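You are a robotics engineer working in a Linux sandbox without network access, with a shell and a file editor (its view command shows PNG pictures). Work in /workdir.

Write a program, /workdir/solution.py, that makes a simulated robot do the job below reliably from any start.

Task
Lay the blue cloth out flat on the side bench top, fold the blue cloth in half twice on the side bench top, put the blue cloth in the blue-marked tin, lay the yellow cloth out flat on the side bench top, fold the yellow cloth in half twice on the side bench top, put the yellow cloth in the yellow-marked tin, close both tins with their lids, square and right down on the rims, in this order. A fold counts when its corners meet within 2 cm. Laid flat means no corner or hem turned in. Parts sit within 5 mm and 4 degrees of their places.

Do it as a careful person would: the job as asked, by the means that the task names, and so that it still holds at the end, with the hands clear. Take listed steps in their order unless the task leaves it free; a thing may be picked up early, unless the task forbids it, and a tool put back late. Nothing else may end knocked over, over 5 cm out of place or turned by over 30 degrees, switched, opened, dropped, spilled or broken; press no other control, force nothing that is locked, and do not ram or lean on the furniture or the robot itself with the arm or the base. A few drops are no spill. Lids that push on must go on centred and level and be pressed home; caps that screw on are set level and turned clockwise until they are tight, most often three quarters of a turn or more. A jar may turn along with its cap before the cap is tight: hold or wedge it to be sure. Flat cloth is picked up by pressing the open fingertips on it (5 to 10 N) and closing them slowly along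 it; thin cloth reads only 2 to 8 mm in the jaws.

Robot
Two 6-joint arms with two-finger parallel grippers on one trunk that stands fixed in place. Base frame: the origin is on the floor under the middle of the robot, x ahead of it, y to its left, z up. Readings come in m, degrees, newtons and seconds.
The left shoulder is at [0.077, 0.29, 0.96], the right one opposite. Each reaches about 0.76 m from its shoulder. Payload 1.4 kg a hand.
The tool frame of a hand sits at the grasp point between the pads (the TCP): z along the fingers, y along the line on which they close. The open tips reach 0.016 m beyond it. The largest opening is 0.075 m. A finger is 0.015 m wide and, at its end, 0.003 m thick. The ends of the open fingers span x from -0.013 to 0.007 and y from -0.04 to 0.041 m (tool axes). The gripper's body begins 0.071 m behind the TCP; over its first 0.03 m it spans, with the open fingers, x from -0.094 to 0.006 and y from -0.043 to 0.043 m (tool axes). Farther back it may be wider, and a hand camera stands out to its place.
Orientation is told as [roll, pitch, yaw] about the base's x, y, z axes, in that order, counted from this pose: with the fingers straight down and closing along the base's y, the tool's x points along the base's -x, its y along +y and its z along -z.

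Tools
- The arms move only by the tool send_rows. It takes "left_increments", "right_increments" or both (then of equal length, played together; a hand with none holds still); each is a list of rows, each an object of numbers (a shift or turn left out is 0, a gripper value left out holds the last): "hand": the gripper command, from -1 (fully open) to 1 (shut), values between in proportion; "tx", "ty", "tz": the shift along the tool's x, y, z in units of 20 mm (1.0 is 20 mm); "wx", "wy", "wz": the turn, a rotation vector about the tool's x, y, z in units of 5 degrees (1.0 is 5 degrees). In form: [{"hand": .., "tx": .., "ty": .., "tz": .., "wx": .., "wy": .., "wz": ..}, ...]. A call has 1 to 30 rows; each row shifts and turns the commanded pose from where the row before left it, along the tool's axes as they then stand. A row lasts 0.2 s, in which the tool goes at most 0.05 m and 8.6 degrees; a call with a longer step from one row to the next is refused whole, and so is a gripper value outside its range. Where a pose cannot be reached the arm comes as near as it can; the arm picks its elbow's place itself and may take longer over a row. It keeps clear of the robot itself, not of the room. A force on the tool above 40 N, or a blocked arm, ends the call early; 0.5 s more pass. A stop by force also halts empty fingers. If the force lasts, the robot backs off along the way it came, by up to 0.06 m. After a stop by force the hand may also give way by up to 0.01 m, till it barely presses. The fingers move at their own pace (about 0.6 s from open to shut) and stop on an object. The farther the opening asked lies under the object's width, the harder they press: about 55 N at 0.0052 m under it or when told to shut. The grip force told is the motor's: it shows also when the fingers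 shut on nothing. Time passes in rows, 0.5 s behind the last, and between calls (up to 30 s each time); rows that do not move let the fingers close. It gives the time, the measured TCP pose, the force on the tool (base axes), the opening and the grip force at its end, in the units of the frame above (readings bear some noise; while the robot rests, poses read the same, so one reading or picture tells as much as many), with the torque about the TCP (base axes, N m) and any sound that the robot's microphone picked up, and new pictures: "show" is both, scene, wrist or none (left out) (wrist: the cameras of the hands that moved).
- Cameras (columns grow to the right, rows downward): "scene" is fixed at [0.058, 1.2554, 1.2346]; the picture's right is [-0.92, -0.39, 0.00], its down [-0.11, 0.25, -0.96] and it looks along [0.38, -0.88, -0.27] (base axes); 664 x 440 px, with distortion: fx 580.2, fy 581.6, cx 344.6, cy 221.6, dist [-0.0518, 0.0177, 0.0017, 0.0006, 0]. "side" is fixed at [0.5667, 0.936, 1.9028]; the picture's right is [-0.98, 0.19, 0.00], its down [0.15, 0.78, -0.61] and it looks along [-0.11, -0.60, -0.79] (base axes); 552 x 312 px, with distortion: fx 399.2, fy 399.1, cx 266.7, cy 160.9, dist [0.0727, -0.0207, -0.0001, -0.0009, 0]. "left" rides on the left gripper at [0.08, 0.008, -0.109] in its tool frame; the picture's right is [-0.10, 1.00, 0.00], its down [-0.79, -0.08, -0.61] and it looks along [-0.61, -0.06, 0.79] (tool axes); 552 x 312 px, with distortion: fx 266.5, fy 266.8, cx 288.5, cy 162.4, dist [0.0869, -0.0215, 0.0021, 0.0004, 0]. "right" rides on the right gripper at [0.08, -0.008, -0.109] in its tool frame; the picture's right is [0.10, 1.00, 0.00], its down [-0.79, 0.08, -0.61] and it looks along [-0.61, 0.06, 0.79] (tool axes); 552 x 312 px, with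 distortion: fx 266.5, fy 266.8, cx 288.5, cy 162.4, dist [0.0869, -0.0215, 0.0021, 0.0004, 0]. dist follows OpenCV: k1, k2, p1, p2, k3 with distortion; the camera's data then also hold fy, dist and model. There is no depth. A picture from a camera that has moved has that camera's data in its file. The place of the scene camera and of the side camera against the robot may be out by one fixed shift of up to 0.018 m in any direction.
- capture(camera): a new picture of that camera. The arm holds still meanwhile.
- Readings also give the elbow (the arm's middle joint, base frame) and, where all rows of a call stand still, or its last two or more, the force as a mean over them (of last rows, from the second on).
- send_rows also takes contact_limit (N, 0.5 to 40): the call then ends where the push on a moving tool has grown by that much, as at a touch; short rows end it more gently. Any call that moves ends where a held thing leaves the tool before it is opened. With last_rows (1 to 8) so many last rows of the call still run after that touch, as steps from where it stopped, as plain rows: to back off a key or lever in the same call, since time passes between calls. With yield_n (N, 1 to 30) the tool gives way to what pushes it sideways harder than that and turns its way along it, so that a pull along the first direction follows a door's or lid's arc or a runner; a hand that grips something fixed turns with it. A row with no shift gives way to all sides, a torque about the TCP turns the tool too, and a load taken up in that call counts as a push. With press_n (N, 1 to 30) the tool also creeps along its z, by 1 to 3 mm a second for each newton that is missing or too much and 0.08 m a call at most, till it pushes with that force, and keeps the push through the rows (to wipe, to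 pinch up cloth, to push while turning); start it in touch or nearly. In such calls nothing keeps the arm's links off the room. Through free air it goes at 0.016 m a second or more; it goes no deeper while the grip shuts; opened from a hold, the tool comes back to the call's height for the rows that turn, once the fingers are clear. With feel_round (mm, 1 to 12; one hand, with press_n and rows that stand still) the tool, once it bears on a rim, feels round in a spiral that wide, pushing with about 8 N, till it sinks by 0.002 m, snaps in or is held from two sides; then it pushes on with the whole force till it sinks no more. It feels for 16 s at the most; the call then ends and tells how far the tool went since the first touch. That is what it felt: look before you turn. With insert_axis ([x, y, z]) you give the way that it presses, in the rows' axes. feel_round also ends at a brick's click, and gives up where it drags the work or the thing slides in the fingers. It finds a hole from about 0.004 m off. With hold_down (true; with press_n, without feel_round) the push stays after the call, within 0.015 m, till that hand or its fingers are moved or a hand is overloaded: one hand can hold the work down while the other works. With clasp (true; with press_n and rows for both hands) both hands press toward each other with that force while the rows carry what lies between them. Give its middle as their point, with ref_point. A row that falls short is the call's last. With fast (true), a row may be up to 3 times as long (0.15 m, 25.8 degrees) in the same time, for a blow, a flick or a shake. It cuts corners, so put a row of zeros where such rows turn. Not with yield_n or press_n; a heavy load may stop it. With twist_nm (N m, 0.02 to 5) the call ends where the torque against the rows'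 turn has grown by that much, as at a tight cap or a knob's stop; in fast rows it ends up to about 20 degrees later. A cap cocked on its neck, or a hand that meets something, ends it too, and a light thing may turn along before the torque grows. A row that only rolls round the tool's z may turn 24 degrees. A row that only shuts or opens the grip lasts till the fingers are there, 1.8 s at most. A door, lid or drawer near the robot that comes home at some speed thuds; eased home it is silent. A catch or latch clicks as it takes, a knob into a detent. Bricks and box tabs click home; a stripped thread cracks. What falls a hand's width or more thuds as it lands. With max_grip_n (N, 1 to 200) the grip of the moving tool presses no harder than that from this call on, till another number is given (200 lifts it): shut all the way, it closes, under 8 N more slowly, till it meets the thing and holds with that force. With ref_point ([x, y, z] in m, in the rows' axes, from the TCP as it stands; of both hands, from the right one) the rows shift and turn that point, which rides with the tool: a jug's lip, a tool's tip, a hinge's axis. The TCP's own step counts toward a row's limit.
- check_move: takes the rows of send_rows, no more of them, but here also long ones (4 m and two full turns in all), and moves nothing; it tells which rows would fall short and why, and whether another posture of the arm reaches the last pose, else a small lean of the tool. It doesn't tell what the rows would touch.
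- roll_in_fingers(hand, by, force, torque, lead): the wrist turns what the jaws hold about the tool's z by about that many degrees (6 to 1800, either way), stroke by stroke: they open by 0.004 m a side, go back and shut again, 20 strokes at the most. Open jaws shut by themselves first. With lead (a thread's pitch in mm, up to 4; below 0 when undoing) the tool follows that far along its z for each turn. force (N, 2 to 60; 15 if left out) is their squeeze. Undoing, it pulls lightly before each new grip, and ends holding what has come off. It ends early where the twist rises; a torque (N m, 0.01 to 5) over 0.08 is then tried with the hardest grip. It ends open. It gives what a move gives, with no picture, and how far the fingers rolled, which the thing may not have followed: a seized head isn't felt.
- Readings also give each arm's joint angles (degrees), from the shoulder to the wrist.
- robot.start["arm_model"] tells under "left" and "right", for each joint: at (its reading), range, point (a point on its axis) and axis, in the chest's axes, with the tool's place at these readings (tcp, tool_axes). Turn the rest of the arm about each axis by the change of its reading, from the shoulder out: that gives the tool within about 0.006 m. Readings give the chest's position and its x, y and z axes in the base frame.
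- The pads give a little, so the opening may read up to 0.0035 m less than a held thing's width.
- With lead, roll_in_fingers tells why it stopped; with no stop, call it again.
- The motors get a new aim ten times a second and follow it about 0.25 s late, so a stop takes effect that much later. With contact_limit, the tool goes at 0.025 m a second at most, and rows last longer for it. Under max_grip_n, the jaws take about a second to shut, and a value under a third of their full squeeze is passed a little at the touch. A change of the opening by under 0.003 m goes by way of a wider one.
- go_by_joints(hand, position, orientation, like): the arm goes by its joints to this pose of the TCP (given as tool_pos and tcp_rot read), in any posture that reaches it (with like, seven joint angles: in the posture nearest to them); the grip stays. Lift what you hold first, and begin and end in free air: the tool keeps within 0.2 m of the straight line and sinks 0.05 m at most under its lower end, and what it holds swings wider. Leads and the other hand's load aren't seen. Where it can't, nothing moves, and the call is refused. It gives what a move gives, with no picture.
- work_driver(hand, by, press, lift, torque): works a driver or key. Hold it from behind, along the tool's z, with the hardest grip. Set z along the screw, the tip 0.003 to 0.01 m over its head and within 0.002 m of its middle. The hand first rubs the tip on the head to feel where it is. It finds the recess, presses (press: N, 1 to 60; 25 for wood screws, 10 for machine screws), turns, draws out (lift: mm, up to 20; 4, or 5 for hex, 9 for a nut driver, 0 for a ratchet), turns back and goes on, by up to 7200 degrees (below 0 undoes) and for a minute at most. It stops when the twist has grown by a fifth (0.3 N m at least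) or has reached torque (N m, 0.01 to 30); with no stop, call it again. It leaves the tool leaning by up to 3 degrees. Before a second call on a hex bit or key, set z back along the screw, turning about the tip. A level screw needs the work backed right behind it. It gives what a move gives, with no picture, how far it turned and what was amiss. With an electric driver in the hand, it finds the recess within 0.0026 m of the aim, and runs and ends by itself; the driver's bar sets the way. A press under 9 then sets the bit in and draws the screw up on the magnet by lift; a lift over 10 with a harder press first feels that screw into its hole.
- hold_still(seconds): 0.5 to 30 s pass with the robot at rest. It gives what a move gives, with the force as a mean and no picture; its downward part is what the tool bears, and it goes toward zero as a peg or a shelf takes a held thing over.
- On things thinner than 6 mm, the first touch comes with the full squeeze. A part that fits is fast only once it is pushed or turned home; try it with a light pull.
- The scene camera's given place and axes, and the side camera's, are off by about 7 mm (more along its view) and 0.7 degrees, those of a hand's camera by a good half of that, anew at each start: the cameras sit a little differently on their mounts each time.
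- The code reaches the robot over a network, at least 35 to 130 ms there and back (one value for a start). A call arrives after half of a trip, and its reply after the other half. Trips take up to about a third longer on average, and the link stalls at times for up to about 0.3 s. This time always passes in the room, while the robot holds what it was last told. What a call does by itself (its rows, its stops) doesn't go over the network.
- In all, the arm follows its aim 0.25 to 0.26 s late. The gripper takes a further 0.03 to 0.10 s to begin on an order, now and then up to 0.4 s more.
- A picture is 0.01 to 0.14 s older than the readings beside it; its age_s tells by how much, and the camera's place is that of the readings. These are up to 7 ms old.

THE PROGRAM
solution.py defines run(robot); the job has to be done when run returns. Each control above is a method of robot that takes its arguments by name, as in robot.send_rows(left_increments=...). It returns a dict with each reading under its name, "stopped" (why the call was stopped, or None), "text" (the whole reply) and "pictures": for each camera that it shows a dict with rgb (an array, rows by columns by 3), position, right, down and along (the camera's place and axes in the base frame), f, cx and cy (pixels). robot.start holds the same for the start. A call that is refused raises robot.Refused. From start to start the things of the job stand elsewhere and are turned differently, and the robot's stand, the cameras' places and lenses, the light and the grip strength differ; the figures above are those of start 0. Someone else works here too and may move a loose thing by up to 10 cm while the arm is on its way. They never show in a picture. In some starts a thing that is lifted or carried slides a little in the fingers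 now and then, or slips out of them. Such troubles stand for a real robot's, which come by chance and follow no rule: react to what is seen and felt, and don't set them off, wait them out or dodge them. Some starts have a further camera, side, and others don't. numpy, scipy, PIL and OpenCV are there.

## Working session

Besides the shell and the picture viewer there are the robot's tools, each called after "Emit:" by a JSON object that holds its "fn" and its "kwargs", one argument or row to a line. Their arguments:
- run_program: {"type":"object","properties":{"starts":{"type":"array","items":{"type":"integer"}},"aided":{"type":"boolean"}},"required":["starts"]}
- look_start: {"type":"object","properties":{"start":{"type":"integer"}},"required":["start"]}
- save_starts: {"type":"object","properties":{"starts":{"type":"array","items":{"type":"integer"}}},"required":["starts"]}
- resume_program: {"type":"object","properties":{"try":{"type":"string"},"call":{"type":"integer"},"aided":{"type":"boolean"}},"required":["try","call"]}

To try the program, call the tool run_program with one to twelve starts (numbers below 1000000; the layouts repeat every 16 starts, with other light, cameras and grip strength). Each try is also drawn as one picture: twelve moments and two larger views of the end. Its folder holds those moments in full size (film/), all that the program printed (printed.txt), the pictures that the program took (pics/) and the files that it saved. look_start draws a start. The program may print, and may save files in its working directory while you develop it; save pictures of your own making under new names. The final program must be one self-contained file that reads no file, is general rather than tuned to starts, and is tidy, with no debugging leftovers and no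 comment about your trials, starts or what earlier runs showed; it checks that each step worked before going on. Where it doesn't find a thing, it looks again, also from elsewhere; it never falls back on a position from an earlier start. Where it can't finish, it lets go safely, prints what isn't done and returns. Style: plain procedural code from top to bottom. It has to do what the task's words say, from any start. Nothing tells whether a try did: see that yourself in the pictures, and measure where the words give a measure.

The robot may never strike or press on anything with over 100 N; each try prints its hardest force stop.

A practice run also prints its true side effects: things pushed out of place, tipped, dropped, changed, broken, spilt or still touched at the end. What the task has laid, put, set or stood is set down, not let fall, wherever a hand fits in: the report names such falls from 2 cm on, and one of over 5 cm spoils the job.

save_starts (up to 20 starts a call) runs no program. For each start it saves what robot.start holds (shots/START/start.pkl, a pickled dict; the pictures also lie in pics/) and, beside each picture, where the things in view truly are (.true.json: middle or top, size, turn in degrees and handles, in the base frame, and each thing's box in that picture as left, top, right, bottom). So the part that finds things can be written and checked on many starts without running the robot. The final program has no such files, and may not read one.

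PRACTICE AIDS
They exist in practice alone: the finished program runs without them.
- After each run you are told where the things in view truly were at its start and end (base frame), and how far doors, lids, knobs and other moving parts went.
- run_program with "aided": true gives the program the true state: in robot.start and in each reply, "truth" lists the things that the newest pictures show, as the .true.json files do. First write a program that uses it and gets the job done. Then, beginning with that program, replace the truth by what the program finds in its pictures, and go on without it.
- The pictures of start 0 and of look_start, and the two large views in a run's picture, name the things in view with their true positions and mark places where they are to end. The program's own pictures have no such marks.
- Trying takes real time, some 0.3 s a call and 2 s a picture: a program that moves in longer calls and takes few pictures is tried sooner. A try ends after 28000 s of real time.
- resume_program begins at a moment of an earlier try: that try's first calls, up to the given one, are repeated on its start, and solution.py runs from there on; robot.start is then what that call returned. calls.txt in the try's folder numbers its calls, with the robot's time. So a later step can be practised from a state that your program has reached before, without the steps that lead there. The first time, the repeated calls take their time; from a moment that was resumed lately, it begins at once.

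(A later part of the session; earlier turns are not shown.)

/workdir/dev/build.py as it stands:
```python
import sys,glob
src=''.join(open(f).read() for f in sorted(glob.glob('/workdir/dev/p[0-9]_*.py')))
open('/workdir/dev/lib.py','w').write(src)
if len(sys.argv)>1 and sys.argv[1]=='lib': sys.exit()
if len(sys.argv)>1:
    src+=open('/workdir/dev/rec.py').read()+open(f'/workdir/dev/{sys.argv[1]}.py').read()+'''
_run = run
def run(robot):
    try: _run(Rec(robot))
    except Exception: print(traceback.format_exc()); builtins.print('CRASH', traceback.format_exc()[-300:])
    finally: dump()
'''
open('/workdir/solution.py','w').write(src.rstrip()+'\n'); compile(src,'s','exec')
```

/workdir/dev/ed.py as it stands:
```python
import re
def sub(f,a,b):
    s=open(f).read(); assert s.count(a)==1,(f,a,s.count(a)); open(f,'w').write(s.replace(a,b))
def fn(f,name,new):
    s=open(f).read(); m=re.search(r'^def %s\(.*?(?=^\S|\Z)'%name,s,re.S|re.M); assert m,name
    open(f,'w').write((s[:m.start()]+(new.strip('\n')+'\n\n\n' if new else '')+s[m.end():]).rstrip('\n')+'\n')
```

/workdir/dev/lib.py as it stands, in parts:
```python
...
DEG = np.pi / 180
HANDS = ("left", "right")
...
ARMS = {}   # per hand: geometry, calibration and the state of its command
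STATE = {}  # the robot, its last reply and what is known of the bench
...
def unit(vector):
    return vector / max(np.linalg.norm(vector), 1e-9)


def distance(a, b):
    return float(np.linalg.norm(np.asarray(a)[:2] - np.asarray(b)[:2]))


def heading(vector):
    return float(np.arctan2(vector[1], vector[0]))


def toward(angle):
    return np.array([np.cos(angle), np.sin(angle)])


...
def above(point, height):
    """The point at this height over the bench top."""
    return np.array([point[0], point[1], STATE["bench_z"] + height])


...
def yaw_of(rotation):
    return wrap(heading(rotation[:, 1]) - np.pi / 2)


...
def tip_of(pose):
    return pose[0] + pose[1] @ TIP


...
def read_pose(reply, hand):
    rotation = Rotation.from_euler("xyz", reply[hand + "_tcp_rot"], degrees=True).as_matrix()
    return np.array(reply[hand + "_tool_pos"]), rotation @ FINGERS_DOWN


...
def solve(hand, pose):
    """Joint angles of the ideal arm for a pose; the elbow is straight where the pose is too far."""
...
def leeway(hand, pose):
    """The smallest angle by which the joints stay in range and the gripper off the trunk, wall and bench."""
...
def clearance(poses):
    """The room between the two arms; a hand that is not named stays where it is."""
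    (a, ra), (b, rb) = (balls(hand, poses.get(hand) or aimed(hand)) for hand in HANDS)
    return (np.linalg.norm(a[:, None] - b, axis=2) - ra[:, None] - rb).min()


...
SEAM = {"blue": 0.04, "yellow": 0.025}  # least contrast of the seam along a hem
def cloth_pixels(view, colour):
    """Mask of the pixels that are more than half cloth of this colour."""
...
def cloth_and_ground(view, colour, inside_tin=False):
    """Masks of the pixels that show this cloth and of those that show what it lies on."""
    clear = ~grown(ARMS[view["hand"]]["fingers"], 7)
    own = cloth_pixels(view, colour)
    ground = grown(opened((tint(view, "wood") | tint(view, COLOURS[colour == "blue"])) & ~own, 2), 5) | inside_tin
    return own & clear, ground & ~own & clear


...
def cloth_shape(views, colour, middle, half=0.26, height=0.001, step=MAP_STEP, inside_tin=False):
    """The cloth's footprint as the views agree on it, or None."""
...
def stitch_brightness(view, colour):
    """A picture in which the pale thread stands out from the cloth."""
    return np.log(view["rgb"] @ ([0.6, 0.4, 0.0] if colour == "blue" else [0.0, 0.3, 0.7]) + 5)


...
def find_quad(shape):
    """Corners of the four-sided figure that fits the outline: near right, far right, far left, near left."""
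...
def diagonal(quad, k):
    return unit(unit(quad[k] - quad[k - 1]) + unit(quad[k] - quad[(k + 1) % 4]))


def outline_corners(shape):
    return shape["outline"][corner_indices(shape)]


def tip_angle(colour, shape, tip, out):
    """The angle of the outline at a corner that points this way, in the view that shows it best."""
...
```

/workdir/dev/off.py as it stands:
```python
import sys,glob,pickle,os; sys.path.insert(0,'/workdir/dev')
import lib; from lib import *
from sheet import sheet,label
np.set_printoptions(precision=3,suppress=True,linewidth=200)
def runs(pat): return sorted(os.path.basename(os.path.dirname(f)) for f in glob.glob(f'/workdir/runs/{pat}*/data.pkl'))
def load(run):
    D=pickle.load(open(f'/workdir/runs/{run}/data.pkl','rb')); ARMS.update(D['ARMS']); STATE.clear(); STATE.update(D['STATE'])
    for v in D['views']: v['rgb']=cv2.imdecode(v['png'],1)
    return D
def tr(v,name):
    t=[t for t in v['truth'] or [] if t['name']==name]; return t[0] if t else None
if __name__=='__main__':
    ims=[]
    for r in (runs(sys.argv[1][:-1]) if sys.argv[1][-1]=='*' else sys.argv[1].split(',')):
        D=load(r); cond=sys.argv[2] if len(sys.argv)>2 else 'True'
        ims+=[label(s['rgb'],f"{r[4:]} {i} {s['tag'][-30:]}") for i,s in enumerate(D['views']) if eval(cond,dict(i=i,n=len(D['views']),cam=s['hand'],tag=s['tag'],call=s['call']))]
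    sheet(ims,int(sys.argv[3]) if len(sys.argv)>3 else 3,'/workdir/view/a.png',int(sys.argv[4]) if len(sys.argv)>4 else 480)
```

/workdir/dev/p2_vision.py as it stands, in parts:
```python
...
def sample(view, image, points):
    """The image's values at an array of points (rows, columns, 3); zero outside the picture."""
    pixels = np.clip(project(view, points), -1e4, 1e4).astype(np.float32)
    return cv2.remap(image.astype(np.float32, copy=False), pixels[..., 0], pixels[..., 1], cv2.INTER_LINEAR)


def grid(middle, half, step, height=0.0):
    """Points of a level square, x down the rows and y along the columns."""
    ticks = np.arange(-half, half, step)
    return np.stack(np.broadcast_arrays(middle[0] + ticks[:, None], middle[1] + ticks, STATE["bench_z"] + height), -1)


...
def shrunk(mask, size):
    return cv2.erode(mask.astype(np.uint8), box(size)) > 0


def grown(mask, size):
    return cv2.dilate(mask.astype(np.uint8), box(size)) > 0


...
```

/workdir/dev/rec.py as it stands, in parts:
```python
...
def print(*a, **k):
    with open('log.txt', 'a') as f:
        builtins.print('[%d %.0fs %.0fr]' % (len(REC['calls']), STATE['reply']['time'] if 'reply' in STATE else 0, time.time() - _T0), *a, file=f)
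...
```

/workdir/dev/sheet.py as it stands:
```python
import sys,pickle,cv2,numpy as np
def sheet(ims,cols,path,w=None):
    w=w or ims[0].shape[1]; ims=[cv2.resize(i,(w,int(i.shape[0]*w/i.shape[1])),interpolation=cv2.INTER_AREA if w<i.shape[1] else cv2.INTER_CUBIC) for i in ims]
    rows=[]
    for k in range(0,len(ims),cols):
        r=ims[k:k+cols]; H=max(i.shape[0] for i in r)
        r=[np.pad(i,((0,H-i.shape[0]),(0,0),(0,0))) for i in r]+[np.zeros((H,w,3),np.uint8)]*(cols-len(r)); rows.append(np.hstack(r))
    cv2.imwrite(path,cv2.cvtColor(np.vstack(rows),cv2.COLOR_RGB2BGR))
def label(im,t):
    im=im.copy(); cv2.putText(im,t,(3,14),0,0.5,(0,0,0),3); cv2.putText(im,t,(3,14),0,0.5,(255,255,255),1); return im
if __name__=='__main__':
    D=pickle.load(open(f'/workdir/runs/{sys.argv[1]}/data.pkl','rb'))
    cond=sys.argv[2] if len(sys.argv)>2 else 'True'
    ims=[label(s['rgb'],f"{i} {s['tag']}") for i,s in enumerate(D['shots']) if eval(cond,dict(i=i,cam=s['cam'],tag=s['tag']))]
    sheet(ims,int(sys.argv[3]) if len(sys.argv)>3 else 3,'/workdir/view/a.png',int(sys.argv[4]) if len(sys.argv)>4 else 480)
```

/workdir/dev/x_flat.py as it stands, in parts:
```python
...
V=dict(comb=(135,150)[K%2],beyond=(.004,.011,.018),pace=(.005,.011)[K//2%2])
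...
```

```bash
cd /workdir/dev; for s in 13 18 2 7 16 39; do echo == $s; grep -E "flat\?|fold1|fold2|stowed|\] off|left behind|extent|drawn|COLOUR" ../runs/079_start$s/log.txt | sed 's/ [0-9]*s [0-9]*r\]/]/; s/ top .*//; s/  */ /g; s/{.*//' | awk '/flat\?/{f=$0;next} /fold1/{print f} {print}' | cut -c1-120; done; cat st.py
```

```text
== 13
[68] COLOUR blue 
[199] flat? area 1.04 [ 2. 5. -1. -4. 0. 1.] [121. 113. 89. 117.] [-1. -0. -2. -2.]
[226] fold1 pairs 5 [344,165,1]+[-5,-1,1] 7 [341,-80,1]+[-4,6,1]
[241] extent 1 [123. 250.] fill 0.96
[255] left behind 0 176
[260] off all 23 at [344,167] [[-1,-10,18],[-2,-2,16],[0,6,1],[2,5,1]]
[264] fold2 all 15 at [344,171] [[0,-4,14],[-1,0,13],[0,3,1],[2,2,1]]
[271] drawn all 15 at [346,67] [[0,-5,14],[-1,-1,13],[0,3,1],[2,2,1]]
[286] extent 2 [122. 123.] fill 0.98
[308] left behind 0 176
[318] off all 22 at [334,-275] [[-2,-5,24],[-1,-3,23],[0,5,5],[3,4,5]]
[322] stowed all 18 at [334,-274] [[-2,-5,20],[-1,-2,19],[0,3,5],[3,3,5]]
[332] COLOUR yellow 
[520] flat? area 1.05 [ -3. -5. -1. -1. 5. -11.] [103. 106. 101. 122.] [-2. -8. -3. -7.]
[550] fold1 pairs 9 [334,162,1]+[8,-5,0] 7 [332,-80,1]+[6,-4,0]
[567] extent 1 [130. 255.] fill 0.95
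[580] left behind 0 176
[585] off all 34 at [345,171] [[-4,-2,13],[-5,-16,19],[7,7,1],[1,12,1]]
[589] fold2 all 30 at [345,173] [[-3,-1,7],[-6,-14,14],[7,4,1],[1,11,1]]
[596] drawn all 30 at [348,70] [[-3,-1,7],[-6,-14,14],[8,4,1],[2,11,1]]
== 18
[68] COLOUR yellow 
[334] flat? area 1.06 [-3. -7. -7. 2. -7. -3.] [102. 96. 128. 107.] [-7. -7. -7. -3.]
[360] fold1 pairs 8 [334,151,6]+[7,4,1] 4 [333,-92,1]+[4,0,0]
[375] extent 1 [122. 253.] fill 0.98
[389] left behind 0 176
[394] off all 26 at [339,149] [[-3,7,6],[2,-8,26],[0,-8,21],[1,9,6]]
[398] fold2 all 16 at [336,154] [[-1,2,4],[0,0,19],[-2,-6,13],[2,4,4]]
[405] drawn all 17 at [339,47] [[0,3,3],[0,-1,19],[-2,-6,12],[3,4,3]]
[420] extent 2 [124. 125.] fill 0.97
[446] left behind 0 176
[456] off all 22 at [471,-157] [[2,4,10],[-3,-4,24],[-4,-5,24],[5,5,7]]
[460] stowed all 13 at [468,-154] [[3,2,7],[-3,-1,14],[-4,-4,13],[4,3,6]]
[470] COLOUR blue 
== 2
[68] COLOUR blue 
[396] flat? area 1.05 [-1. 2. 0. -2. -3. 2.] [142. 111. 101. 105.] [-2. 1. -2. -1.]
[423] fold1 pairs 9 [343,192,1]+[-6,-5,5] 2 [342,-55,1]+[-1,2,0]
[438] extent 1 [123. 251.] fill 0.97
[452] left behind 0 176
[457] off all 24 at [336,185] [[-6,-7,17],[-4,-3,15],[3,4,4],[6,7,1]]
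[461] fold2 all 18 at [335,187] [[-7,-5,8],[-3,0,11],[4,1,3],[7,4,1]]
[468] drawn all 19 at [337,81] [[-8,-5,8],[-3,0,11],[3,2,3],[7,4,1]]
[483] extent 2 [125. 129.] fill 0.95
[506] left behind 0 176
[516] off all 16 at [279,-160] [[-4,3,15],[-6,0,14],[2,-1,5],[7,-1,5]]
[520] stowed all 18 at [277,-151] [[-3,8,13],[-5,1,12],[2,-5,5],[6,-5,4]]
[530] COLOUR yellow 
== 7
[68] COLOUR blue 
[373] flat? area 1.04 [ 8. 2. -7. 6. 5. 1.] [113. 110. 150. 102.] [-1. -3. 4. 3.]
[401] fold1 pairs 15 [343,179,11]+[-14,5,-3] 3 [340,-56,1]+[-2,2,0]
[416] extent 1 [124. 251.] fill 0.97
[430] left behind 0 176
[435] off all 30 at [327,179] [[-7,-8,21],[-2,-8,29],[-2,11,6],[11,5,11]]
[439] fold2 all 28 at [325,185] [[-10,-10,12],[-3,3,25],[-3,7,2],[16,-1,5]]
[446] drawn all 29 at [333,82] [[-12,-9,11],[-2,2,25],[-2,7,2],[15,-1,5]]
[461] extent 2 [123. 126.] fill 0.96
[483] left behind 0 176
[493] off all 30 at [273,-182] [[-8,-4,29],[-4,0,34],[1,7,5],[12,-3,13]]
[497] stowed all 27 at [271,-172] [[-7,0,15],[-5,5,17],[-2,3,5],[15,-9,6]]
[507] COLOUR yellow 
== 16
[68] COLOUR yellow 
[278] flat? area 1.05 [-2. -2. 1. -4. 2. -6.] [ 87. 113. 105. 127.] [-0. -4. -3. -5.]
[302] fold1 pairs 3 [334,160,1]+[-3,0,0] 12 [351,-85,1]+[-9,3,8]
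[317] extent 1 [124. 253.] fill 0.96
[331] left behind 0 176
[336] off all 30 at [342,157] [[-8,2,1],[-10,2,1],[19,8,6],[0,-12,15]]
[340] fold2 all 22 at [335,166] [[-3,-4,1],[-5,-3,1],[1,14,1],[6,-7,4]]
[347] drawn all 22 at [340,63] [[-2,-4,1],[-5,-4,1],[1,14,1],[6,-7,5]]
[362] extent 2 [124. 128.] fill 0.95
[383] left behind 0 176
[393] off all 27 at [534,-177] [[7,-8,5],[9,-10,5],[-10,9,5],[-6,10,12]]
[397] stowed all 27 at [533,-178] [[8,-6,4],[10,-8,5],[-13,6,5],[-5,8,7]]
[407] COLOUR blue 
== 39
[68] COLOUR blue 
[295] flat? area 1.06 [-1. -2. -5. 0. -5. -0.] [111. 100. 107. 106.] [-5. -4. -4. -1.]
[319] fold1 pairs 10 [336,186,3]+[-2,-10,0] 9 [337,-61,1]+[9,-3,0]
[334] extent 1 [123. 248.] fill 0.97
[352] left behind 49 127
[357] off pairs 11 [338,190,3]+[-7,-8,0] 132 [287,40,1]+[56,118,17]
[361] fold2 pairs 10 [337,190,2]+[-6,-8,1] 144 [287,40,1]+[54,133,16]
[368] drawn pairs 11 [344,91,2]+[-7,-8,1] 149 [285,-61,1]+[61,135,16]
[383] extent 2 [157. 182.] fill 0.70
[383] extent 1 [157. 182.] fill 0.70
# st.py RUNS : per fold sequence: flat, fold1, fold2, in tin (best single view, ortho)
from off import *
ims=[]
def best(V,c,half,z):
    P=grid(c,half,half/150,z)
    v=max(V,key=lambda v:sample(v,~ARMS[v['hand']]['fingers'],P[::8,::8]).mean()**6*(v['place'][2]-.73)/np.linalg.norm(v['place']-above(c,0))**3)
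    im=sample(v,v['rgb'],P); im=np.clip(im*200/np.percentile(im.max(2),90),0,255).astype(np.uint8); return im,P,v
for r in sum([runs(p) if len(p)<4 else [p.replace(':','_start')] for p in sys.argv[1].split(',')],[]):
    D=load(r); V=D['views']
    if 'fix' not in STATE: continue
    R,t=STATE['fix']
    for i,v in enumerate(V):
        if v['tag'] in ('fold1','drawn','stowed'):
            n=v['colour']+' cloth'; W=[]
            for w in V[i+1:]:
                if w['hand'] in HANDS and 'views_of' in w['tag']: W.append(w)
                elif W: break
            if not W: continue
            T=[tr(w,n) for w in W if tr(w,n)]
            if not T: continue
            c=np.array(T[0]['own_corners']); c[:,:2]=c[:,:2]@R.T+t; c[:,2]+=STATE['bench_z']-.73
            mid=c[:,:2].mean(0)+([.05,0] if v['tag']=='fold1' else [.045,-.045])
            im,P,w=best(W,mid,.14 if v['tag']=='fold1' else .08,.005)
            for k,q in enumerate(c):
                p=(on_level(w,project(w,q),.005)[0]-P[0,0,:2])/(P[1,0,0]-P[0,0,0]); cv2.circle(im,(int(p[1]),int(p[0])),2,(255,0,0),-1)
            if v['tag']=='fold1':
                while len(ims)%3: ims.append(im*0)
            ims.append(label(im,r[9:]+' '+v['tag']))
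sheet(ims,6,'/workdir/view/a.png',int(sys.argv[2]))
```

```bash
cd /workdir/dev; cat off.py; sed -e "s/in ('fold1','drawn','stowed')/in ('drawn','stowed')/; s/else \[.045,-.045\]/else [.022,-.022]/; s/else .08,/else .048,/" st.py > st2.py; python3 st2.py 079 260
```

```text
import sys,glob,pickle,os; sys.path.insert(0,'/workdir/dev')
import lib; from lib import *
from sheet import sheet,label
np.set_printoptions(precision=3,suppress=True,linewidth=200)
def runs(pat): return sorted(os.path.basename(os.path.dirname(f)) for f in glob.glob(f'/workdir/runs/{pat}*/data.pkl'))
def load(run):
    D=pickle.load(open(f'/workdir/runs/{run}/data.pkl','rb')); ARMS.update(D['ARMS']); STATE.clear(); STATE.update(D['STATE'])
    for v in D['views']: v['rgb']=cv2.imdecode(v['png'],1)
    return D
def tr(v,name):
    t=[t for t in v['truth'] or [] if t['name']==name]; return t[0] if t else None
if __name__=='__main__':
    ims=[]
    for r in (runs(sys.argv[1][:-1]) if sys.argv[1][-1]=='*' else sys.argv[1].split(',')):
        D=load(r); cond=sys.argv[2] if len(sys.argv)>2 else 'True'
        ims+=[label(s['rgb'],f"{r[4:]} {i} {s['tag'][-30:]}") for i,s in enumerate(D['views']) if eval(cond,dict(i=i,n=len(D['views']),cam=s['hand'],tag=s['tag'],call=s['call']))]
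    sheet(ims,int(sys.argv[3]) if len(sys.argv)>3 else 3,'/workdir/view/a.png',int(sys.argv[4]) if len(sys.argv)>4 else 480)
```

View /workdir/view/a.png

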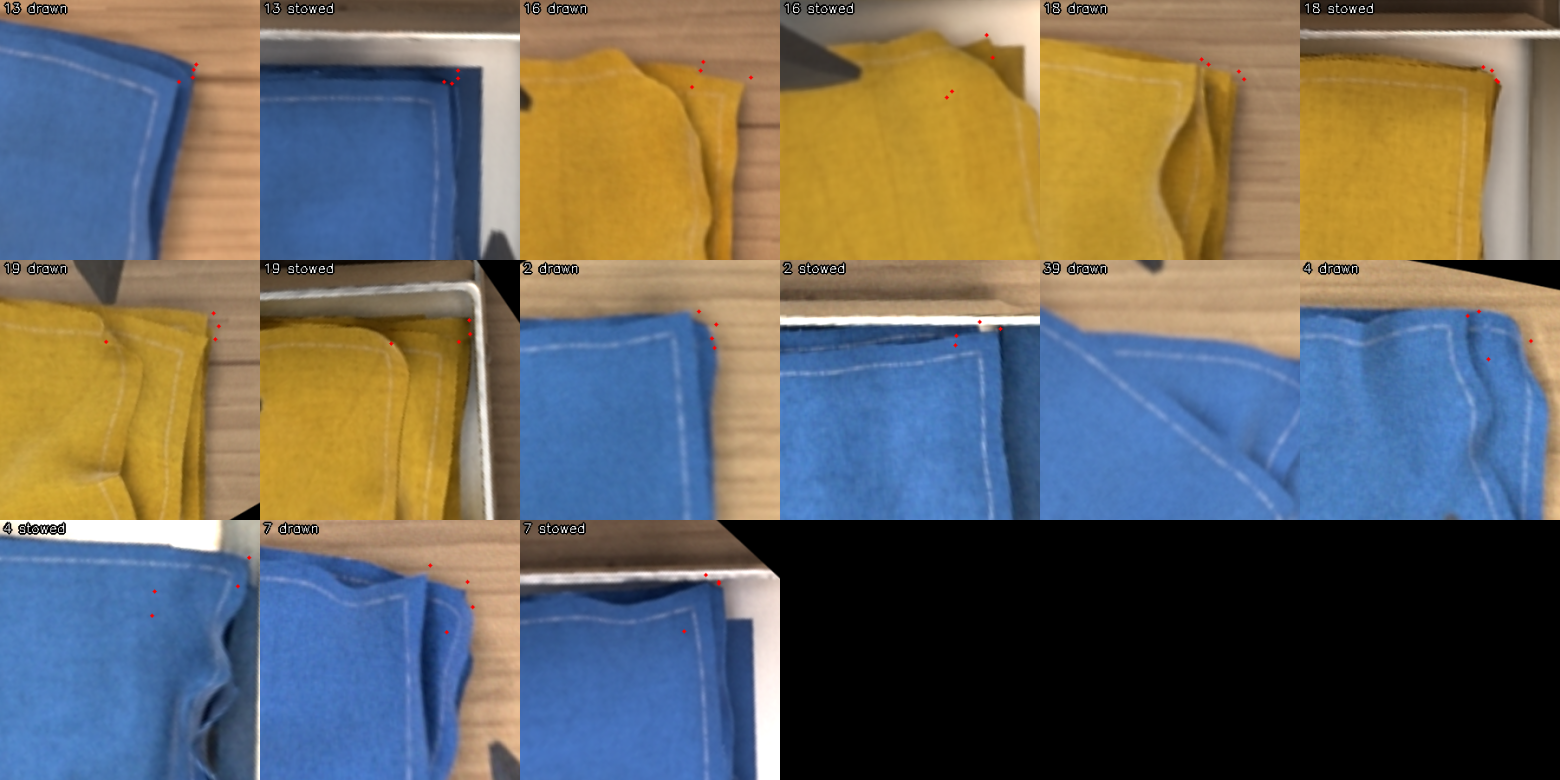

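```bash
cd /workdir/dev; python3 build.py lib; python3 - <<'E'
from off import *
for r,ks in (('079_start4',(214,215,251,325)),('079_start36',(186,279,280)),('079_start21',(414,415))):
    D=load(r)
    for k in ks:
        c=D['calls'][k-1]; o=c['out']; print(r,k,c['by'][-4:-1])
        for h in HANDS:
            p=read_pose(o,h); q=c['cmd'][h]
            print('  ',h,p[0],q[0],'J',np.round(solve(h,p)/DEG),np.round(solve(h,q)/DEG),'lee %.0f %.0f'%(leeway(h,p)/DEG,leeway(h,q)/DEG),o[h+'_contact_force'])
        print('   clear %.3f %.3f'%(clearance({h:read_pose(o,h) for h in HANDS}),clearance(c['cmd'])))
E
```

```text
079_start4 214 ['comb', 'EAR', 'truth']
  File "<stdin>", line 7, in <module>
  File "/workdir/dev/lib.py", line 106, in read_pose
    rotation = Rotation.from_euler("xyz", reply[hand + "_tcp_rot"], degrees=True).as_matrix()
                                          ~~~~~^^^^^^^^^^^^^^^^^^^
KeyError: 'left_tcp_rot'
```

```bash
cd /workdir/dev; cat > t_d.py <<'E'
from off import *
for a in sys.argv[1:]:
    r,ks=a.split(':'); D=load(r)
    for k in map(int,ks.split(',')):
        c=D['calls'][k-1]; o=c['out']; print(r,k,c['by'][-5:-1])
        for h in HANDS:
            p=read_pose(o,h); q=c['cmd'][h]
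            print('  ',h,p[0],q[0],'J',np.round(solve(h,p)/DEG),np.round(solve(h,q)/DEG),'lee %.0f %.0f'%(leeway(h,p)/DEG,leeway(h,q)/DEG),o[h+'_contact_force'])
        print('   clear %.3f %.3f'%(clearance({h:read_pose(o,h) for h in HANDS}),clearance(c['cmd'])))
E
python3 t_d.py 079_start4:215,325 079_start36:186,280 079_start21:415; grep -A2 -B3 "cut short" ../runs/079_start4/log.txt | head -7 | cut -c1-250;  grep -B2 "cut short" ../runs/079_start{36,21}/log.txt | cut -c20-250
```

```text
079_start4 215 ['<genexpr>', 'comb', 'slide', 'move']
   left [0.347 0.162 0.746] [0.395 0.167 0.738] J [-21.  35. 103.  40.  -2. -42.] [-18.  44.  89.  45.  -2. -39.] lee 7 7 [-2.7, 0.0, 3.9]
   right [0.206 0.023 0.751] [0.255 0.016 0.736] J [ 53.  41.  95.  47. -14.  75.] [48. 53. 77. 62. -9. 69.] lee 2 3 [-0.2, -1.7, 6.7]
   clear 0.060 0.057
079_start4 325 ['<genexpr>', 'comb', 'slide', 'move']
   left [0.348 0.161 0.745] [0.396 0.165 0.738] J [-21.  36. 101.  41.  -1. -42.] [-18.  44.  88.  46.  -2. -39.] lee 7 7 [-3.7, 0.1, 4.9]
   right [0.205 0.019 0.751] [0.255 0.012 0.734] J [ 52.  41.  95.  47. -14.  74.] [ 47.  53.  77.  62. -10.  69.] lee 2 3 [-0.8, -0.1, 6.2]
   clear 0.062 0.059
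079_start36 186 ['respread', 'spread', 'hang', 'carry']
   left [0.415 0.205 0.876] [0.246 0.135 1.018] J [-21.  27.  82.  72.   2.  77.] [-28.  -9.  92.  83.  17. -10.] lee 29 17 [0.4, -0.4, -1.1]
   right [0.294 0.21  0.877] [0.248 0.02  1.012] J [ 76.  51.  52.  44.  31. -24.] [ 53.  16.  66.  81. -14.   2.] lee 10 18 [0.6, 3.9, 0.2]
   clear 0.042 0.020
079_start36 280 ['flatten', 'respread', 'spread', 'iron']
   left [0.295 0.201 0.748] [0.288 0.207 0.736] J [-10.  24. 125.  28.   6. -62.] [-10.  27. 126.  26.   5. -61.] lee 7 7 [-0.4, 0.6, 3.2]
   right [ 0.316 -0.037  0.756] [ 0.305 -0.054  0.735] J [ 36.  35. 102.  37.  -6.  82.] [ 35.  38. 103.  37.  -5.  81.] lee 8 7 [1.4, 0.8, 3.4]
   clear 0.106 0.121
079_start21 415 ['flatten', 'respread', 'spread', 'iron']
   left [0.282 0.165 0.753] [0.274 0.172 0.74 ] J [-11.  29. 122.  30.  20. -56.] [-11.  31. 123.  28.  18. -54.] lee 6 4 [0.1, 0.4, 3.6]
   right [ 0.286 -0.029  0.75 ] [ 0.276 -0.043  0.729] J [ 36.  34. 111.  25. -15.  83.] [ 36.  37. 112.  25. -14.  82.] lee 3 1 [0.0, -1.2, 4.4]
   clear 0.120 0.131
[84 157s 261r] MARK round 84
[84 157s 262r] plan: way -1 cost 12.1
[87 162s 266r]    follow [-2  1] 0.95
[93 173s 305r] move cut short: stopped in row 11 (left hand): the held thing left the tool; the commanded pose is now the measured one
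[95 177s 321r] move cut short: stopped in row 6 (left hand): the held thing left the tool; the commanded pose is now the measured one
[97 180s 338r] move cut short: stopped in row 3 (left hand): the held thing left the tool; the commanded pose is now the measured one
[100 188s 364r]   pinch left [0.21 0.35] yaw 64 lean 0 corner 0 off 8 gap 0.0 tilt 1.3 outer 4,1.8 inner 4,1.8 F -1,18 T 0.02
/log.txt-[84 160s 266r] plan: way -1 cost 11.8
/log.txt-[87 166s 272r]    follow [-2  1] 0.94
/log.txt:[93 178s 311r] move cut short: stopped in row 16 (left hand): the held thing left the tool; the commanded pose is now the measured one

/log.txt-[130 231s 430r] MARK round 130
/log.txt-[133 236s 435r]    follow [ 1 10] 0.97
/log.txt:[136 246s 470r] move cut short: stopped in row 18 (left hand): the held thing left the tool; the commanded pose is now the measured one

/log.txt-[159 287s 587r] plan: way 1 cost 14.7
/log.txt-[164 298s 598r]    follow [-3  4] 0.92
/log.txt:[168 313s 640r] move cut short: stopped in row 18 (right hand): the held thing left the tool; the commanded pose is now the measured one
/log.txt-[171 317s 654r]   pinch right [0.29 0.23] yaw 81 lean 36 corner 2 off 32 gap 3.2 tilt 0.3 outer -2,1.4 inner 1,1.5 F 0,7 T -0.01
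/log.txt-[176 327s 701r]    follow [-5  3] 0.87
/log.txt:[181 340s 761r] move cut short: stopped in row 18 (left hand): the held thing left the tool; the commanded pose is now the measured one
/log.txt-[184 343s 776r]   pinch left [0.46 0.21] yaw -118 lean 0 corner 0 off 18 gap 1.9 tilt 2.2 outer 9,-1.0 inner 11,-0.9 F 3,12 T 0.04
/log.txt-[186 345s 791r]    >> right hand out of reach, approached as far as the arm can: row 6 (row 6: the arm would meet the other arm; short by 0.013 m and 1.0 degrees)
/log.txt:[186 347s 791r] move cut short: out of reach

/log.txt-[276 535s 1136r] taut at 0.189 of 0.201
/log.txt-[278 542s 1156r] laid
/log.txt:[280 547s 1168r] move cut short: stopped in row 9 (left hand): the force on the tool passed its limit at 40 N (the readings are from after the stop); the commanded pose is now the measured one

/log.txt-[175 359s 694r]   pinch right [0.42 0.05] yaw 104 lean 0 corner 2 off 13 gap 1.9 tilt 1.1 outer 4,0.3 inner 6,0.3 F -1,12 T 0.03
/log.txt-[180 367s 712r]    follow [10 -6] 0.82
/log.txt:[183 378s 737r] move cut short: stopped in row 22 (left hand): the held thing left the tool; the commanded pose is now the measured one

/log.txt-[265 548s 1016r]   pinch left [0.4  0.06] yaw 70 lean 0 corner 3 off 14 gap 1.9 tilt 0.7 outer 2,-0.8 inner 4,-0.8 F -0,12 T 0.04
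/log.txt-[270 555s 1034r]    follow [-35   6] 0.95
/log.txt:[275 569s 1068r] move cut short: stopped in row 22 (right hand): the held thing left the tool; the commanded pose is now the measured one

/log.txt-[393 803s 1522r]   pinch left [0.28 0.15] yaw 41 lean 0 corner 3 off 24 gap 2.2 tilt 0.9 outer 3,0.5 inner 5,0.5 F -1,11 T 0.07
/log.txt-[398 811s 1540r]    follow [-11  12] 0.91
/log.txt:[402 822s 1566r] move cut short: stopped in row 16 (right hand): the held thing left the tool; the commanded pose is now the measured one
/log.txt:[404 825s 1577r] move cut short: stopped in row 6 (right hand): the held thing left the tool; the commanded pose is now the measured one

/log.txt-[411 838s 1619r] taut at 0.129 of 0.148
/log.txt-[413 845s 1641r] laid
/log.txt:[415 851s 1657r] move cut short: stopped in row 10 (left hand): the force on the tool passed its limit at 40 N (the readings are from after the stop); the commanded pose is now the measured one

/log.txt-[441 895s 1712r]   pinch left [0.29 0.15] yaw 41 lean 0 corner 3 off 22 gap 2.2 tilt 1.3 outer 4,0.6 inner 6,0.6 F -1,13 T 0.07
/log.txt-[446 904s 1742r]    follow [-13  33] 0.94
/log.txt:[452 917s 1794r] move cut short: stopped in row 18 (right hand): the held thing left the tool; the commanded pose is now the measured one

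/log.txt-[526 1056s 2022r]   pinch left [0.35 0.16] yaw 47 lean 0 corner 2 off 55 gap 1.9 tilt 1.0 outer 3,0.2 inner 5,0.3 F -1,11 T 0.14
/log.txt-[531 1065s 2045r]    follow [15 17] 0.83
/log.txt:[537 1079s 2075r] move cut short: stopped in row 18 (right hand): the held thing left the tool; the commanded pose is now the measured one
```

```bash
cd /workdir/dev; grep -h ">>" ../runs/079_start*/log.txt | sed 's/^[^>]*>>//; s/row [0-9]*//g; s/[0-9.]\+/N/g' | cut -c1-170 | sort | uniq -c; grep -c "passed its limit" ../runs/079_start*/log.txt | tr '\n' ' '; python3 - <<'E'
from off import *
for r,k in (('079_start36',280),('079_start21',415)):
    D=load(r)
    for j in (k-2,k-1,k):
        o=D['calls'][j-1]['out']; print(r,j,o['left_tool_pos'],o['left_tcp_rot'],o['left_finger_gap'],o['left_contact_force'],o['left_gripper_force'],D['calls'][j-1]['cmd']['left'][0])
E
grep -ih "hardest\|force stop" ../runs/079_start{36,21}/*.txt | cut -c1-200
```

```text
      2  right hand out of reach, approached as far as the arm can:  (: the arm would meet the other arm; short by N m and N degrees)
      3  right hand out of reach, approached as far as the arm can:  (: the arm would meet the robot's body; short by N m and N degrees)
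../runs/079_start13/log.txt:0 ../runs/079_start14/log.txt:0 ../runs/079_start16/log.txt:0 ../runs/079_start18/log.txt:0 ../runs/079_start19/log.txt:0 ../runs/079_start2/log.txt:0 ../runs/079_start21/log.txt:1 ../runs/079_start36/log.txt:1 ../runs/079_start39/log.txt:0 ../runs/079_start4/log.txt:0 ../runs/079_start53/log.txt:0 ../runs/079_start7/log.txt:0 079_start36 278 [0.338, 0.1645, 0.7477] [-5.1, 3.5, 51.6] 0.0024 [-1.4, -0.7, 1.2] 16.3 [0.346 0.164 0.745]
079_start36 279 [0.3092, 0.1932, 0.749] [-5.6, 3.5, 51.5] 0.0418 [2.0, -2.3, 1.6] 0.1 [0.307 0.2   0.747]
079_start36 280 [0.2949, 0.2006, 0.7476] [-5.4, 4.0, 51.4] 0.0421 [-0.4, 0.6, 3.2] 0.2 [0.288 0.207 0.736]
079_start21 413 [0.3221, 0.1272, 0.7566] [-10.8, 15.7, 42.8] 0.0022 [-1.7, -0.6, 1.4] 58.1 [0.325 0.128 0.749]
079_start21 414 [0.2898, 0.1574, 0.7526] [-10.2, 15.4, 43.0] 0.0422 [1.0, -0.2, -1.3] 0.1 [0.29  0.164 0.75 ]
079_start21 415 [0.2819, 0.1651, 0.7527] [-11.0, 16.7, 43.3] 0.0422 [0.1, 0.4, 3.6] 0.1 [0.274 0.172 0.74 ]
```

```bash
cd /workdir/dev; cat > t_e.py <<'E'
from off import *
def best_view(shape, spot):
    def merit(view):
        way = view["place"] - above(spot, 0)
        shown = sample(view, ~grown(ARMS[view["hand"]]["fingers"], 9), grid(spot, 0.04, 0.004)).mean()
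        return shown ** 8 * way[2] / (way @ way) ** 2
    return max(shape["views"], key=merit)
def top_corner(view, colour, tip, out, height):
    step = 0.0006
    ticks = np.arange(-0.012, 0.065, step)
    a, b = (np.r_[toward(heading(out) + angle * DEG), 0] for angle in (135, -135))
    points = above(tip, height) + ticks[:, None, None] * a + ticks[:, None] * b
    image = cv2.GaussianBlur(sample(view, stitch_brightness(view, colour), points), (0, 0), 0.7)
    cloth = shrunk(sample(view, cloth_pixels(view, colour), points) > 0.5, 7)
    seams = []
    for axis in (0, 1):
        smooth = ndimage.gaussian_filter1d(image, 2, 1 - axis)
        ridge = np.clip((smooth - np.maximum(np.roll(smooth, 3, axis), np.roll(smooth, -3, axis))) / SEAM[colour], -0.5, 1) * cloth
        seams.append(np.max([np.mean([np.roll(ridge, (round(k * slope), -k), (axis, 1 - axis)) for k in range(3, 36, 2)], axis=0)
                             for slope in np.arange(-0.3, 0.31, 0.05)], axis=0))
    score = np.minimum(*seams)[:-40,:-40]
    return points[:-40,:-40].reshape(-1, 3)[score.argmax(), :2] + out * 0.0085, score.max(), points
ims=[]
for r in sum([runs(p) for p in sys.argv[1].split(',')],[]):
    D=load(r); V=D['views']
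    if 'fix' not in STATE: continue
    R,t=STATE['fix']
    for i,v in enumerate(V):
        if v['tag'] not in sys.argv[2].split(','): continue
        n=v['colour']+' cloth'; W=[]
        for w in V[i+1:]:
            if w['hand'] in HANDS and 'views_of' in w['tag']: W.append(w)
            elif W: break
        T=[tr(w,n) for w in W if tr(w,n)]
        if not T: continue
        c=np.array(T[0]['own_corners']); c[:,:2]=c[:,:2]@R.T+t
        s=cloth_shape(W,v['colour'],c[:,:2].mean(0)); s['views']=W; q=find_quad(s); oc=outline_corners(s)
        for k in ((0,3) if v['tag']=='fold1' else (3,)):
            out=diagonal(q,k); w=best_view(s,oc[k]-out*.015); h=.004 if v['tag']=='fold1' else .011
            p,sc,P=top_corner(w,v['colour'],oc[k],out,h)
            cc=c[np.argsort(np.linalg.norm(c[:,:2]-oc[k],axis=1))[:2 if v['tag']=='fold1' else 4]]
            d=np.linalg.norm(cc[:,None]-cc,axis=2).max(); d2=np.linalg.norm((cc[:,None]-cc)[...,:2],axis=2).max()
            im=sample(w,w['rgb'],P); im=np.clip(im*200/np.percentile(im.max(2),90),0,255).astype(np.uint8)
            j=np.unravel_index(np.linalg.norm(P[...,:2]-p,axis=2).argmin(),P.shape[:2]); cv2.circle(im,(int(j[1]),int(j[0])),1,(255,0,0),-1)
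            ims.append(label(cv2.resize(im,(200,200)),'%s T%.0f/%.0f s%.2f d%.0f a%.0f'%(r[9:],d*1e3,d2*1e3,sc,distance(p,oc[k]+out*.003)*1e3,tip_angle(v['colour'],s,oc[k],out)/DEG)))
sheet(ims,8,'/workdir/view/a.png',200)
E
python3 t_e.py 079 fold1,drawn
```

```text
(no output)
```

View /workdir/view/a.png

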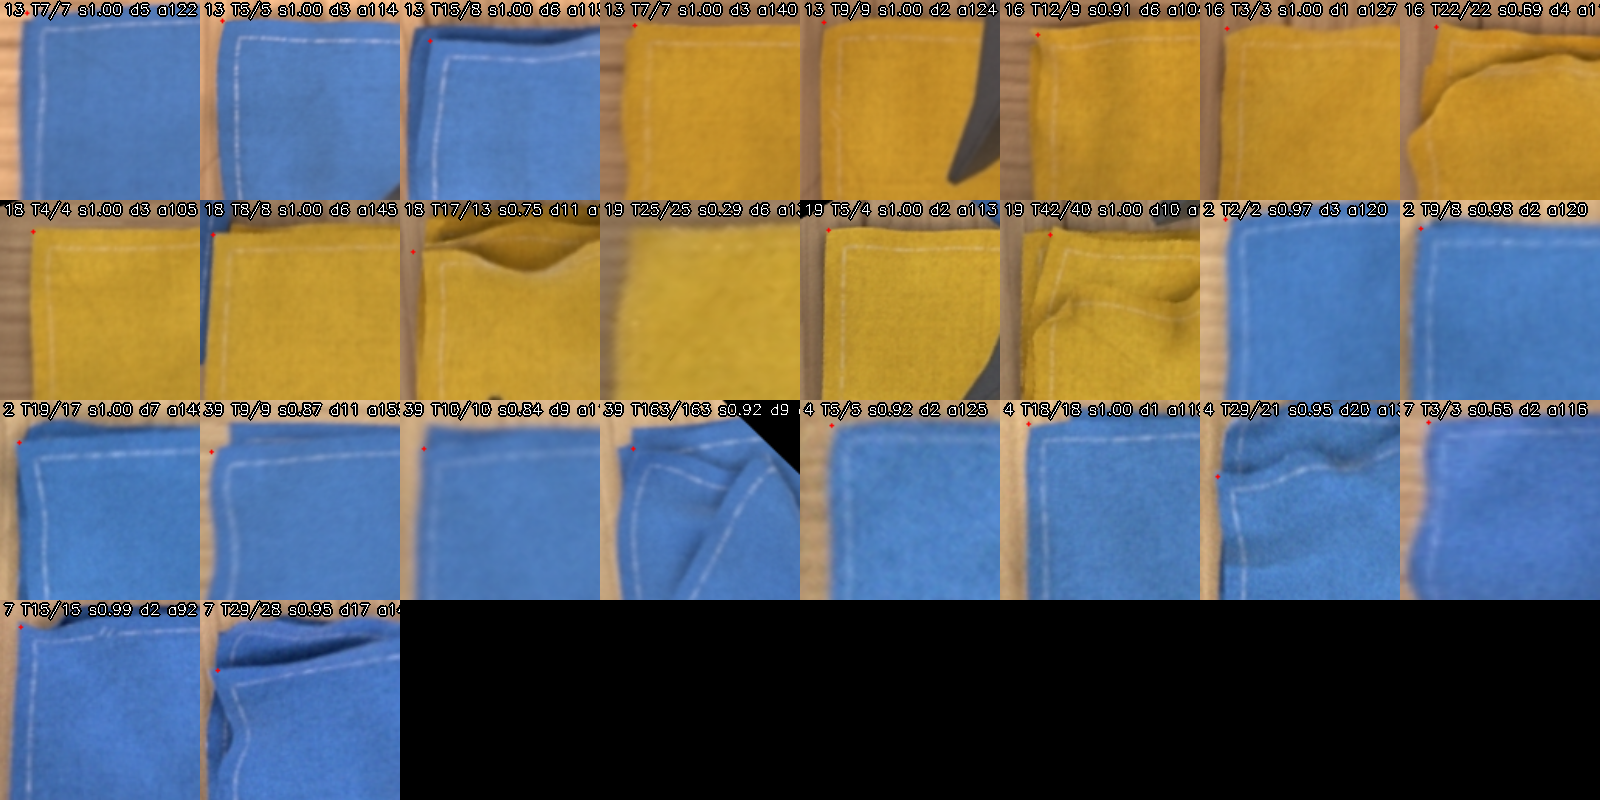

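```bash
cd /workdir/dev; python3 - <<'E'
from ed import *
sub('t_e.py','''    return points[:-40,:-40].reshape(-1, 3)[score.argmax(), :2] + out * 0.0085, score.max(), points''','''    row,column=np.unravel_index(score.argmax(),score.shape)
    shade=sample(view,np.log(view["rgb"].mean(2)+5),points)
    detail=np.abs(cv2.GaussianBlur(shade,(0,0),1.5)-cv2.GaussianBlur(shade,(0,0),3.5))[row+9:row+45,column+9:column+45]
    global rough; rough=np.percentile(detail,97)
    return points[row,column,:2] + out * 0.0085, score.max(), points''')
sub('t_e.py',"""'%s T%.0f/%.0f s%.2f d%.0f a%.0f'%(r[9:],d*1e3,d2*1e3,sc,distance(p,oc[k]+out*.003)*1e3,tip_angle(v['colour'],s,oc[k],out)/DEG)))""","""'%s T%.0f'%(r[9:],d*1e3))); print('%s%s %s T%.0f/%.0f s%.2f d%.0f r%.0f'%(r[:4],r[9:],v['tag'][0]+v['colour'][0],d*1e3,d2*1e3,sc,distance(p,oc[k]+out*.003)*1e3,rough*1e3),end=' | ')""")
E
python3 t_e.py 079 fold1; echo; python3 t_e.py 07,06 drawn
```

```text
079_13 fb T7/7 s1.00 d5 r12 | 079_13 fb T5/5 s1.00 d3 r13 | 079_13 fy T7/7 s1.00 d3 r12 | 079_13 fy T9/9 s1.00 d2 r13 | 079_16 fy T12/9 s0.91 d6 r16 | 079_16 fy T3/3 s1.00 d1 r16 | 079_18 fy T4/4 s1.00 d3 r17 | 079_18 fy T8/8 s1.00 d6 r13 | 079_19 fy T25/25 s0.29 d6 r14 | 079_19 fy T5/4 s1.00 d2 r15 | 079_2 fb T2/2 s0.97 d3 r13 | 079_2 fb T9/8 s0.98 d2 r11 | 079_39 fb T9/9 s0.87 d11 r15 | 079_39 fb T10/10 s0.84 d9 r12 | 079_4 fb T5/5 s0.92 d2 r18 | 079_4 fb T18/18 s1.00 d1 r18 | 079_7 fb T3/3 s0.65 d2 r17 | 079_7 fb T15/15 s0.99 d2 r18 | 
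076_13 db T21/21 s0.84 d25 r66 | 077_13 db T16/16 s0.81 d12 r18 | 078_13 db T13/9 s1.00 d8 r13 | 079_13 db T15/8 s1.00 d6 r13 | 079_16 dy T22/22 s0.69 d4 r112 | 079_18 dy T17/13 s0.75 d11 r27 | 079_19 dy T42/40 s1.00 d10 r34 | 079_2 db T19/17 s1.00 d7 r19 | 079_39 db T163/163 s0.92 d9 r61 | 079_4 db T29/21 s0.95 d20 r26 | 079_7 db T29/28 s0.95 d17 r23 | 
```

```bash
cd /workdir/dev; cat > t_f.py <<'E'
from off import *
for r in sum([runs(p) for p in sys.argv[1].split(',')],[]):
    D=load(r); V=D['views']
    for v in V:
        if not v['tag'].endswith('scoop'): continue
        st=v['hand']=='right'; way=unit(v['tool'][1][:2,1])*(1 if st else -1); along=toward(yaw_of(v['tool'][1]))
        hem=tip_of(v['tool'])[:2]+way*((.038+.044 if st else .055+.036)-.007)
        strip=np.array([[above(hem - way * inward + along * aside, 0.002) for inward in np.arange(0, 0.08, 0.002)] for aside in np.arange(-0.024, 0.02, 0.002)])
        own,bare=(sample(v,m,strip).mean(0).reshape(-1,5).mean(1) for m in cloth_and_ground(v,v['colour']))
        print(r,'stow' if st else 'f2  ','gap %.1f'%(v['gap']*1e3),np.round(own*9).astype(int),np.round(bare*9).astype(int))
E
python3 t_f.py 07
```

```text
079_start13 f2   gap 3.1 [0 0 0 0 0 0 0 0] [9 9 9 9 9 9 9 9]
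079_start13 stow gap 2.7 [0 0 0 0 4 8 9 9] [9 9 9 9 5 1 0 0]
079_start13 f2   gap 2.0 [0 0 0 0 0 0 0 0] [9 9 9 9 9 9 9 9]
079_start16 f2   gap 2.1 [0 0 0 0 0 0 0 0] [9 9 9 9 9 9 9 9]
079_start16 stow gap 2.1 [0 0 6 9 9 9 9 5] [9 9 3 0 0 0 0 4]
079_start18 f2   gap 2.3 [0 0 0 0 0 0 2 5] [9 9 9 9 9 9 7 4]
079_start18 stow gap 3.9 [0 0 0 1 7 9 9 8] [9 9 9 8 2 0 0 0]
079_start19 f2   gap 2.0 [0 0 0 0 0 0 0 0] [9 9 9 9 9 9 9 9]
079_start19 stow gap 4.0 [0 0 0 0 2 4 7 9] [9 9 9 9 7 5 2 0]
079_start2 f2   gap 3.1 [0 0 0 0 0 1 4 5] [9 9 9 9 9 8 5 4]
079_start2 stow gap 2.6 [0 0 0 0 0 0 0 5] [9 9 9 9 9 9 7 2]
079_start39 f2   gap 1.5 [1 9 9 9 9 9 9 9] [8 0 0 0 0 0 0 0]
079_start4 f2   gap 2.4 [0 0 0 0 0 0 3 5] [9 9 9 9 9 9 5 4]
079_start4 stow gap 2.4 [0 0 0 6 9 9 9 9] [9 9 9 3 0 0 0 0]
079_start7 f2   gap 2.9 [0 0 0 0 0 0 2 6] [9 9 9 9 9 9 7 3]
079_start7 stow gap 2.7 [0 0 0 0 1 8 9 9] [9 9 9 9 8 1 0 0]
```

```bash
cd /workdir/dev; python3 - <<'E'
import json,glob,collections
D=collections.defaultdict(dict)
for f in glob.glob('/workdir/shots/*/pics/*.true.json'):
    s=int(f.split('/')[3])%16; T=json.load(open(f)); T=T if isinstance(T,list) else T.get('things',T)
    for t in T: D[t['name']][s]=t
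for n,d in D.items():
    print(n,len(d), '' if any(k in n for k in('cloth','tin')) else [(s,[round(x,2) for x in t.get('centre',t.get('top'))]) for s,t in list(d.items())[:5]])
from off import *
D=load('079_start19')
for v in D['views'][-12:]:
    t=tr(v,'blue polisher')
    if t: print(t); break
print({t['name'] for v in D['views'] for t in v['truth'] or []})
E
tail -5 ../runs/079_start19/log.txt | cut -c1-200
```

```text
blue cloth 16 
side bench top 16 [(3, [0.53, -0.04, 0.73]), (8, [0.43, -0.04, 0.73]), (5, [0.43, -0.04, 0.73]), (9, [0.53, -0.09, 0.73]), (2, [0.48, -0.04, 0.73])]
blue-marked tin 16 
yellow cloth 16 
yellow-marked tin 16 
square tin lid 16 
strapped tin pair 16 
{'yellow-marked tin', 'side bench top', 'yellow cloth', 'square tin lid', 'blue-marked tin', 'strapped tin pair', 'blue cloth'}
[616 1077s 1853r]    follow [ 1 -3] 0.96
[616 1077s 1853r] the cloth isn't where it was seen True True
[621 1082s 1862r]    follow [-1  2] 0.96
[621 1082s 1862r] the cloth isn't where it was seen True True
[622 1083s 1863r] cpu 49
```

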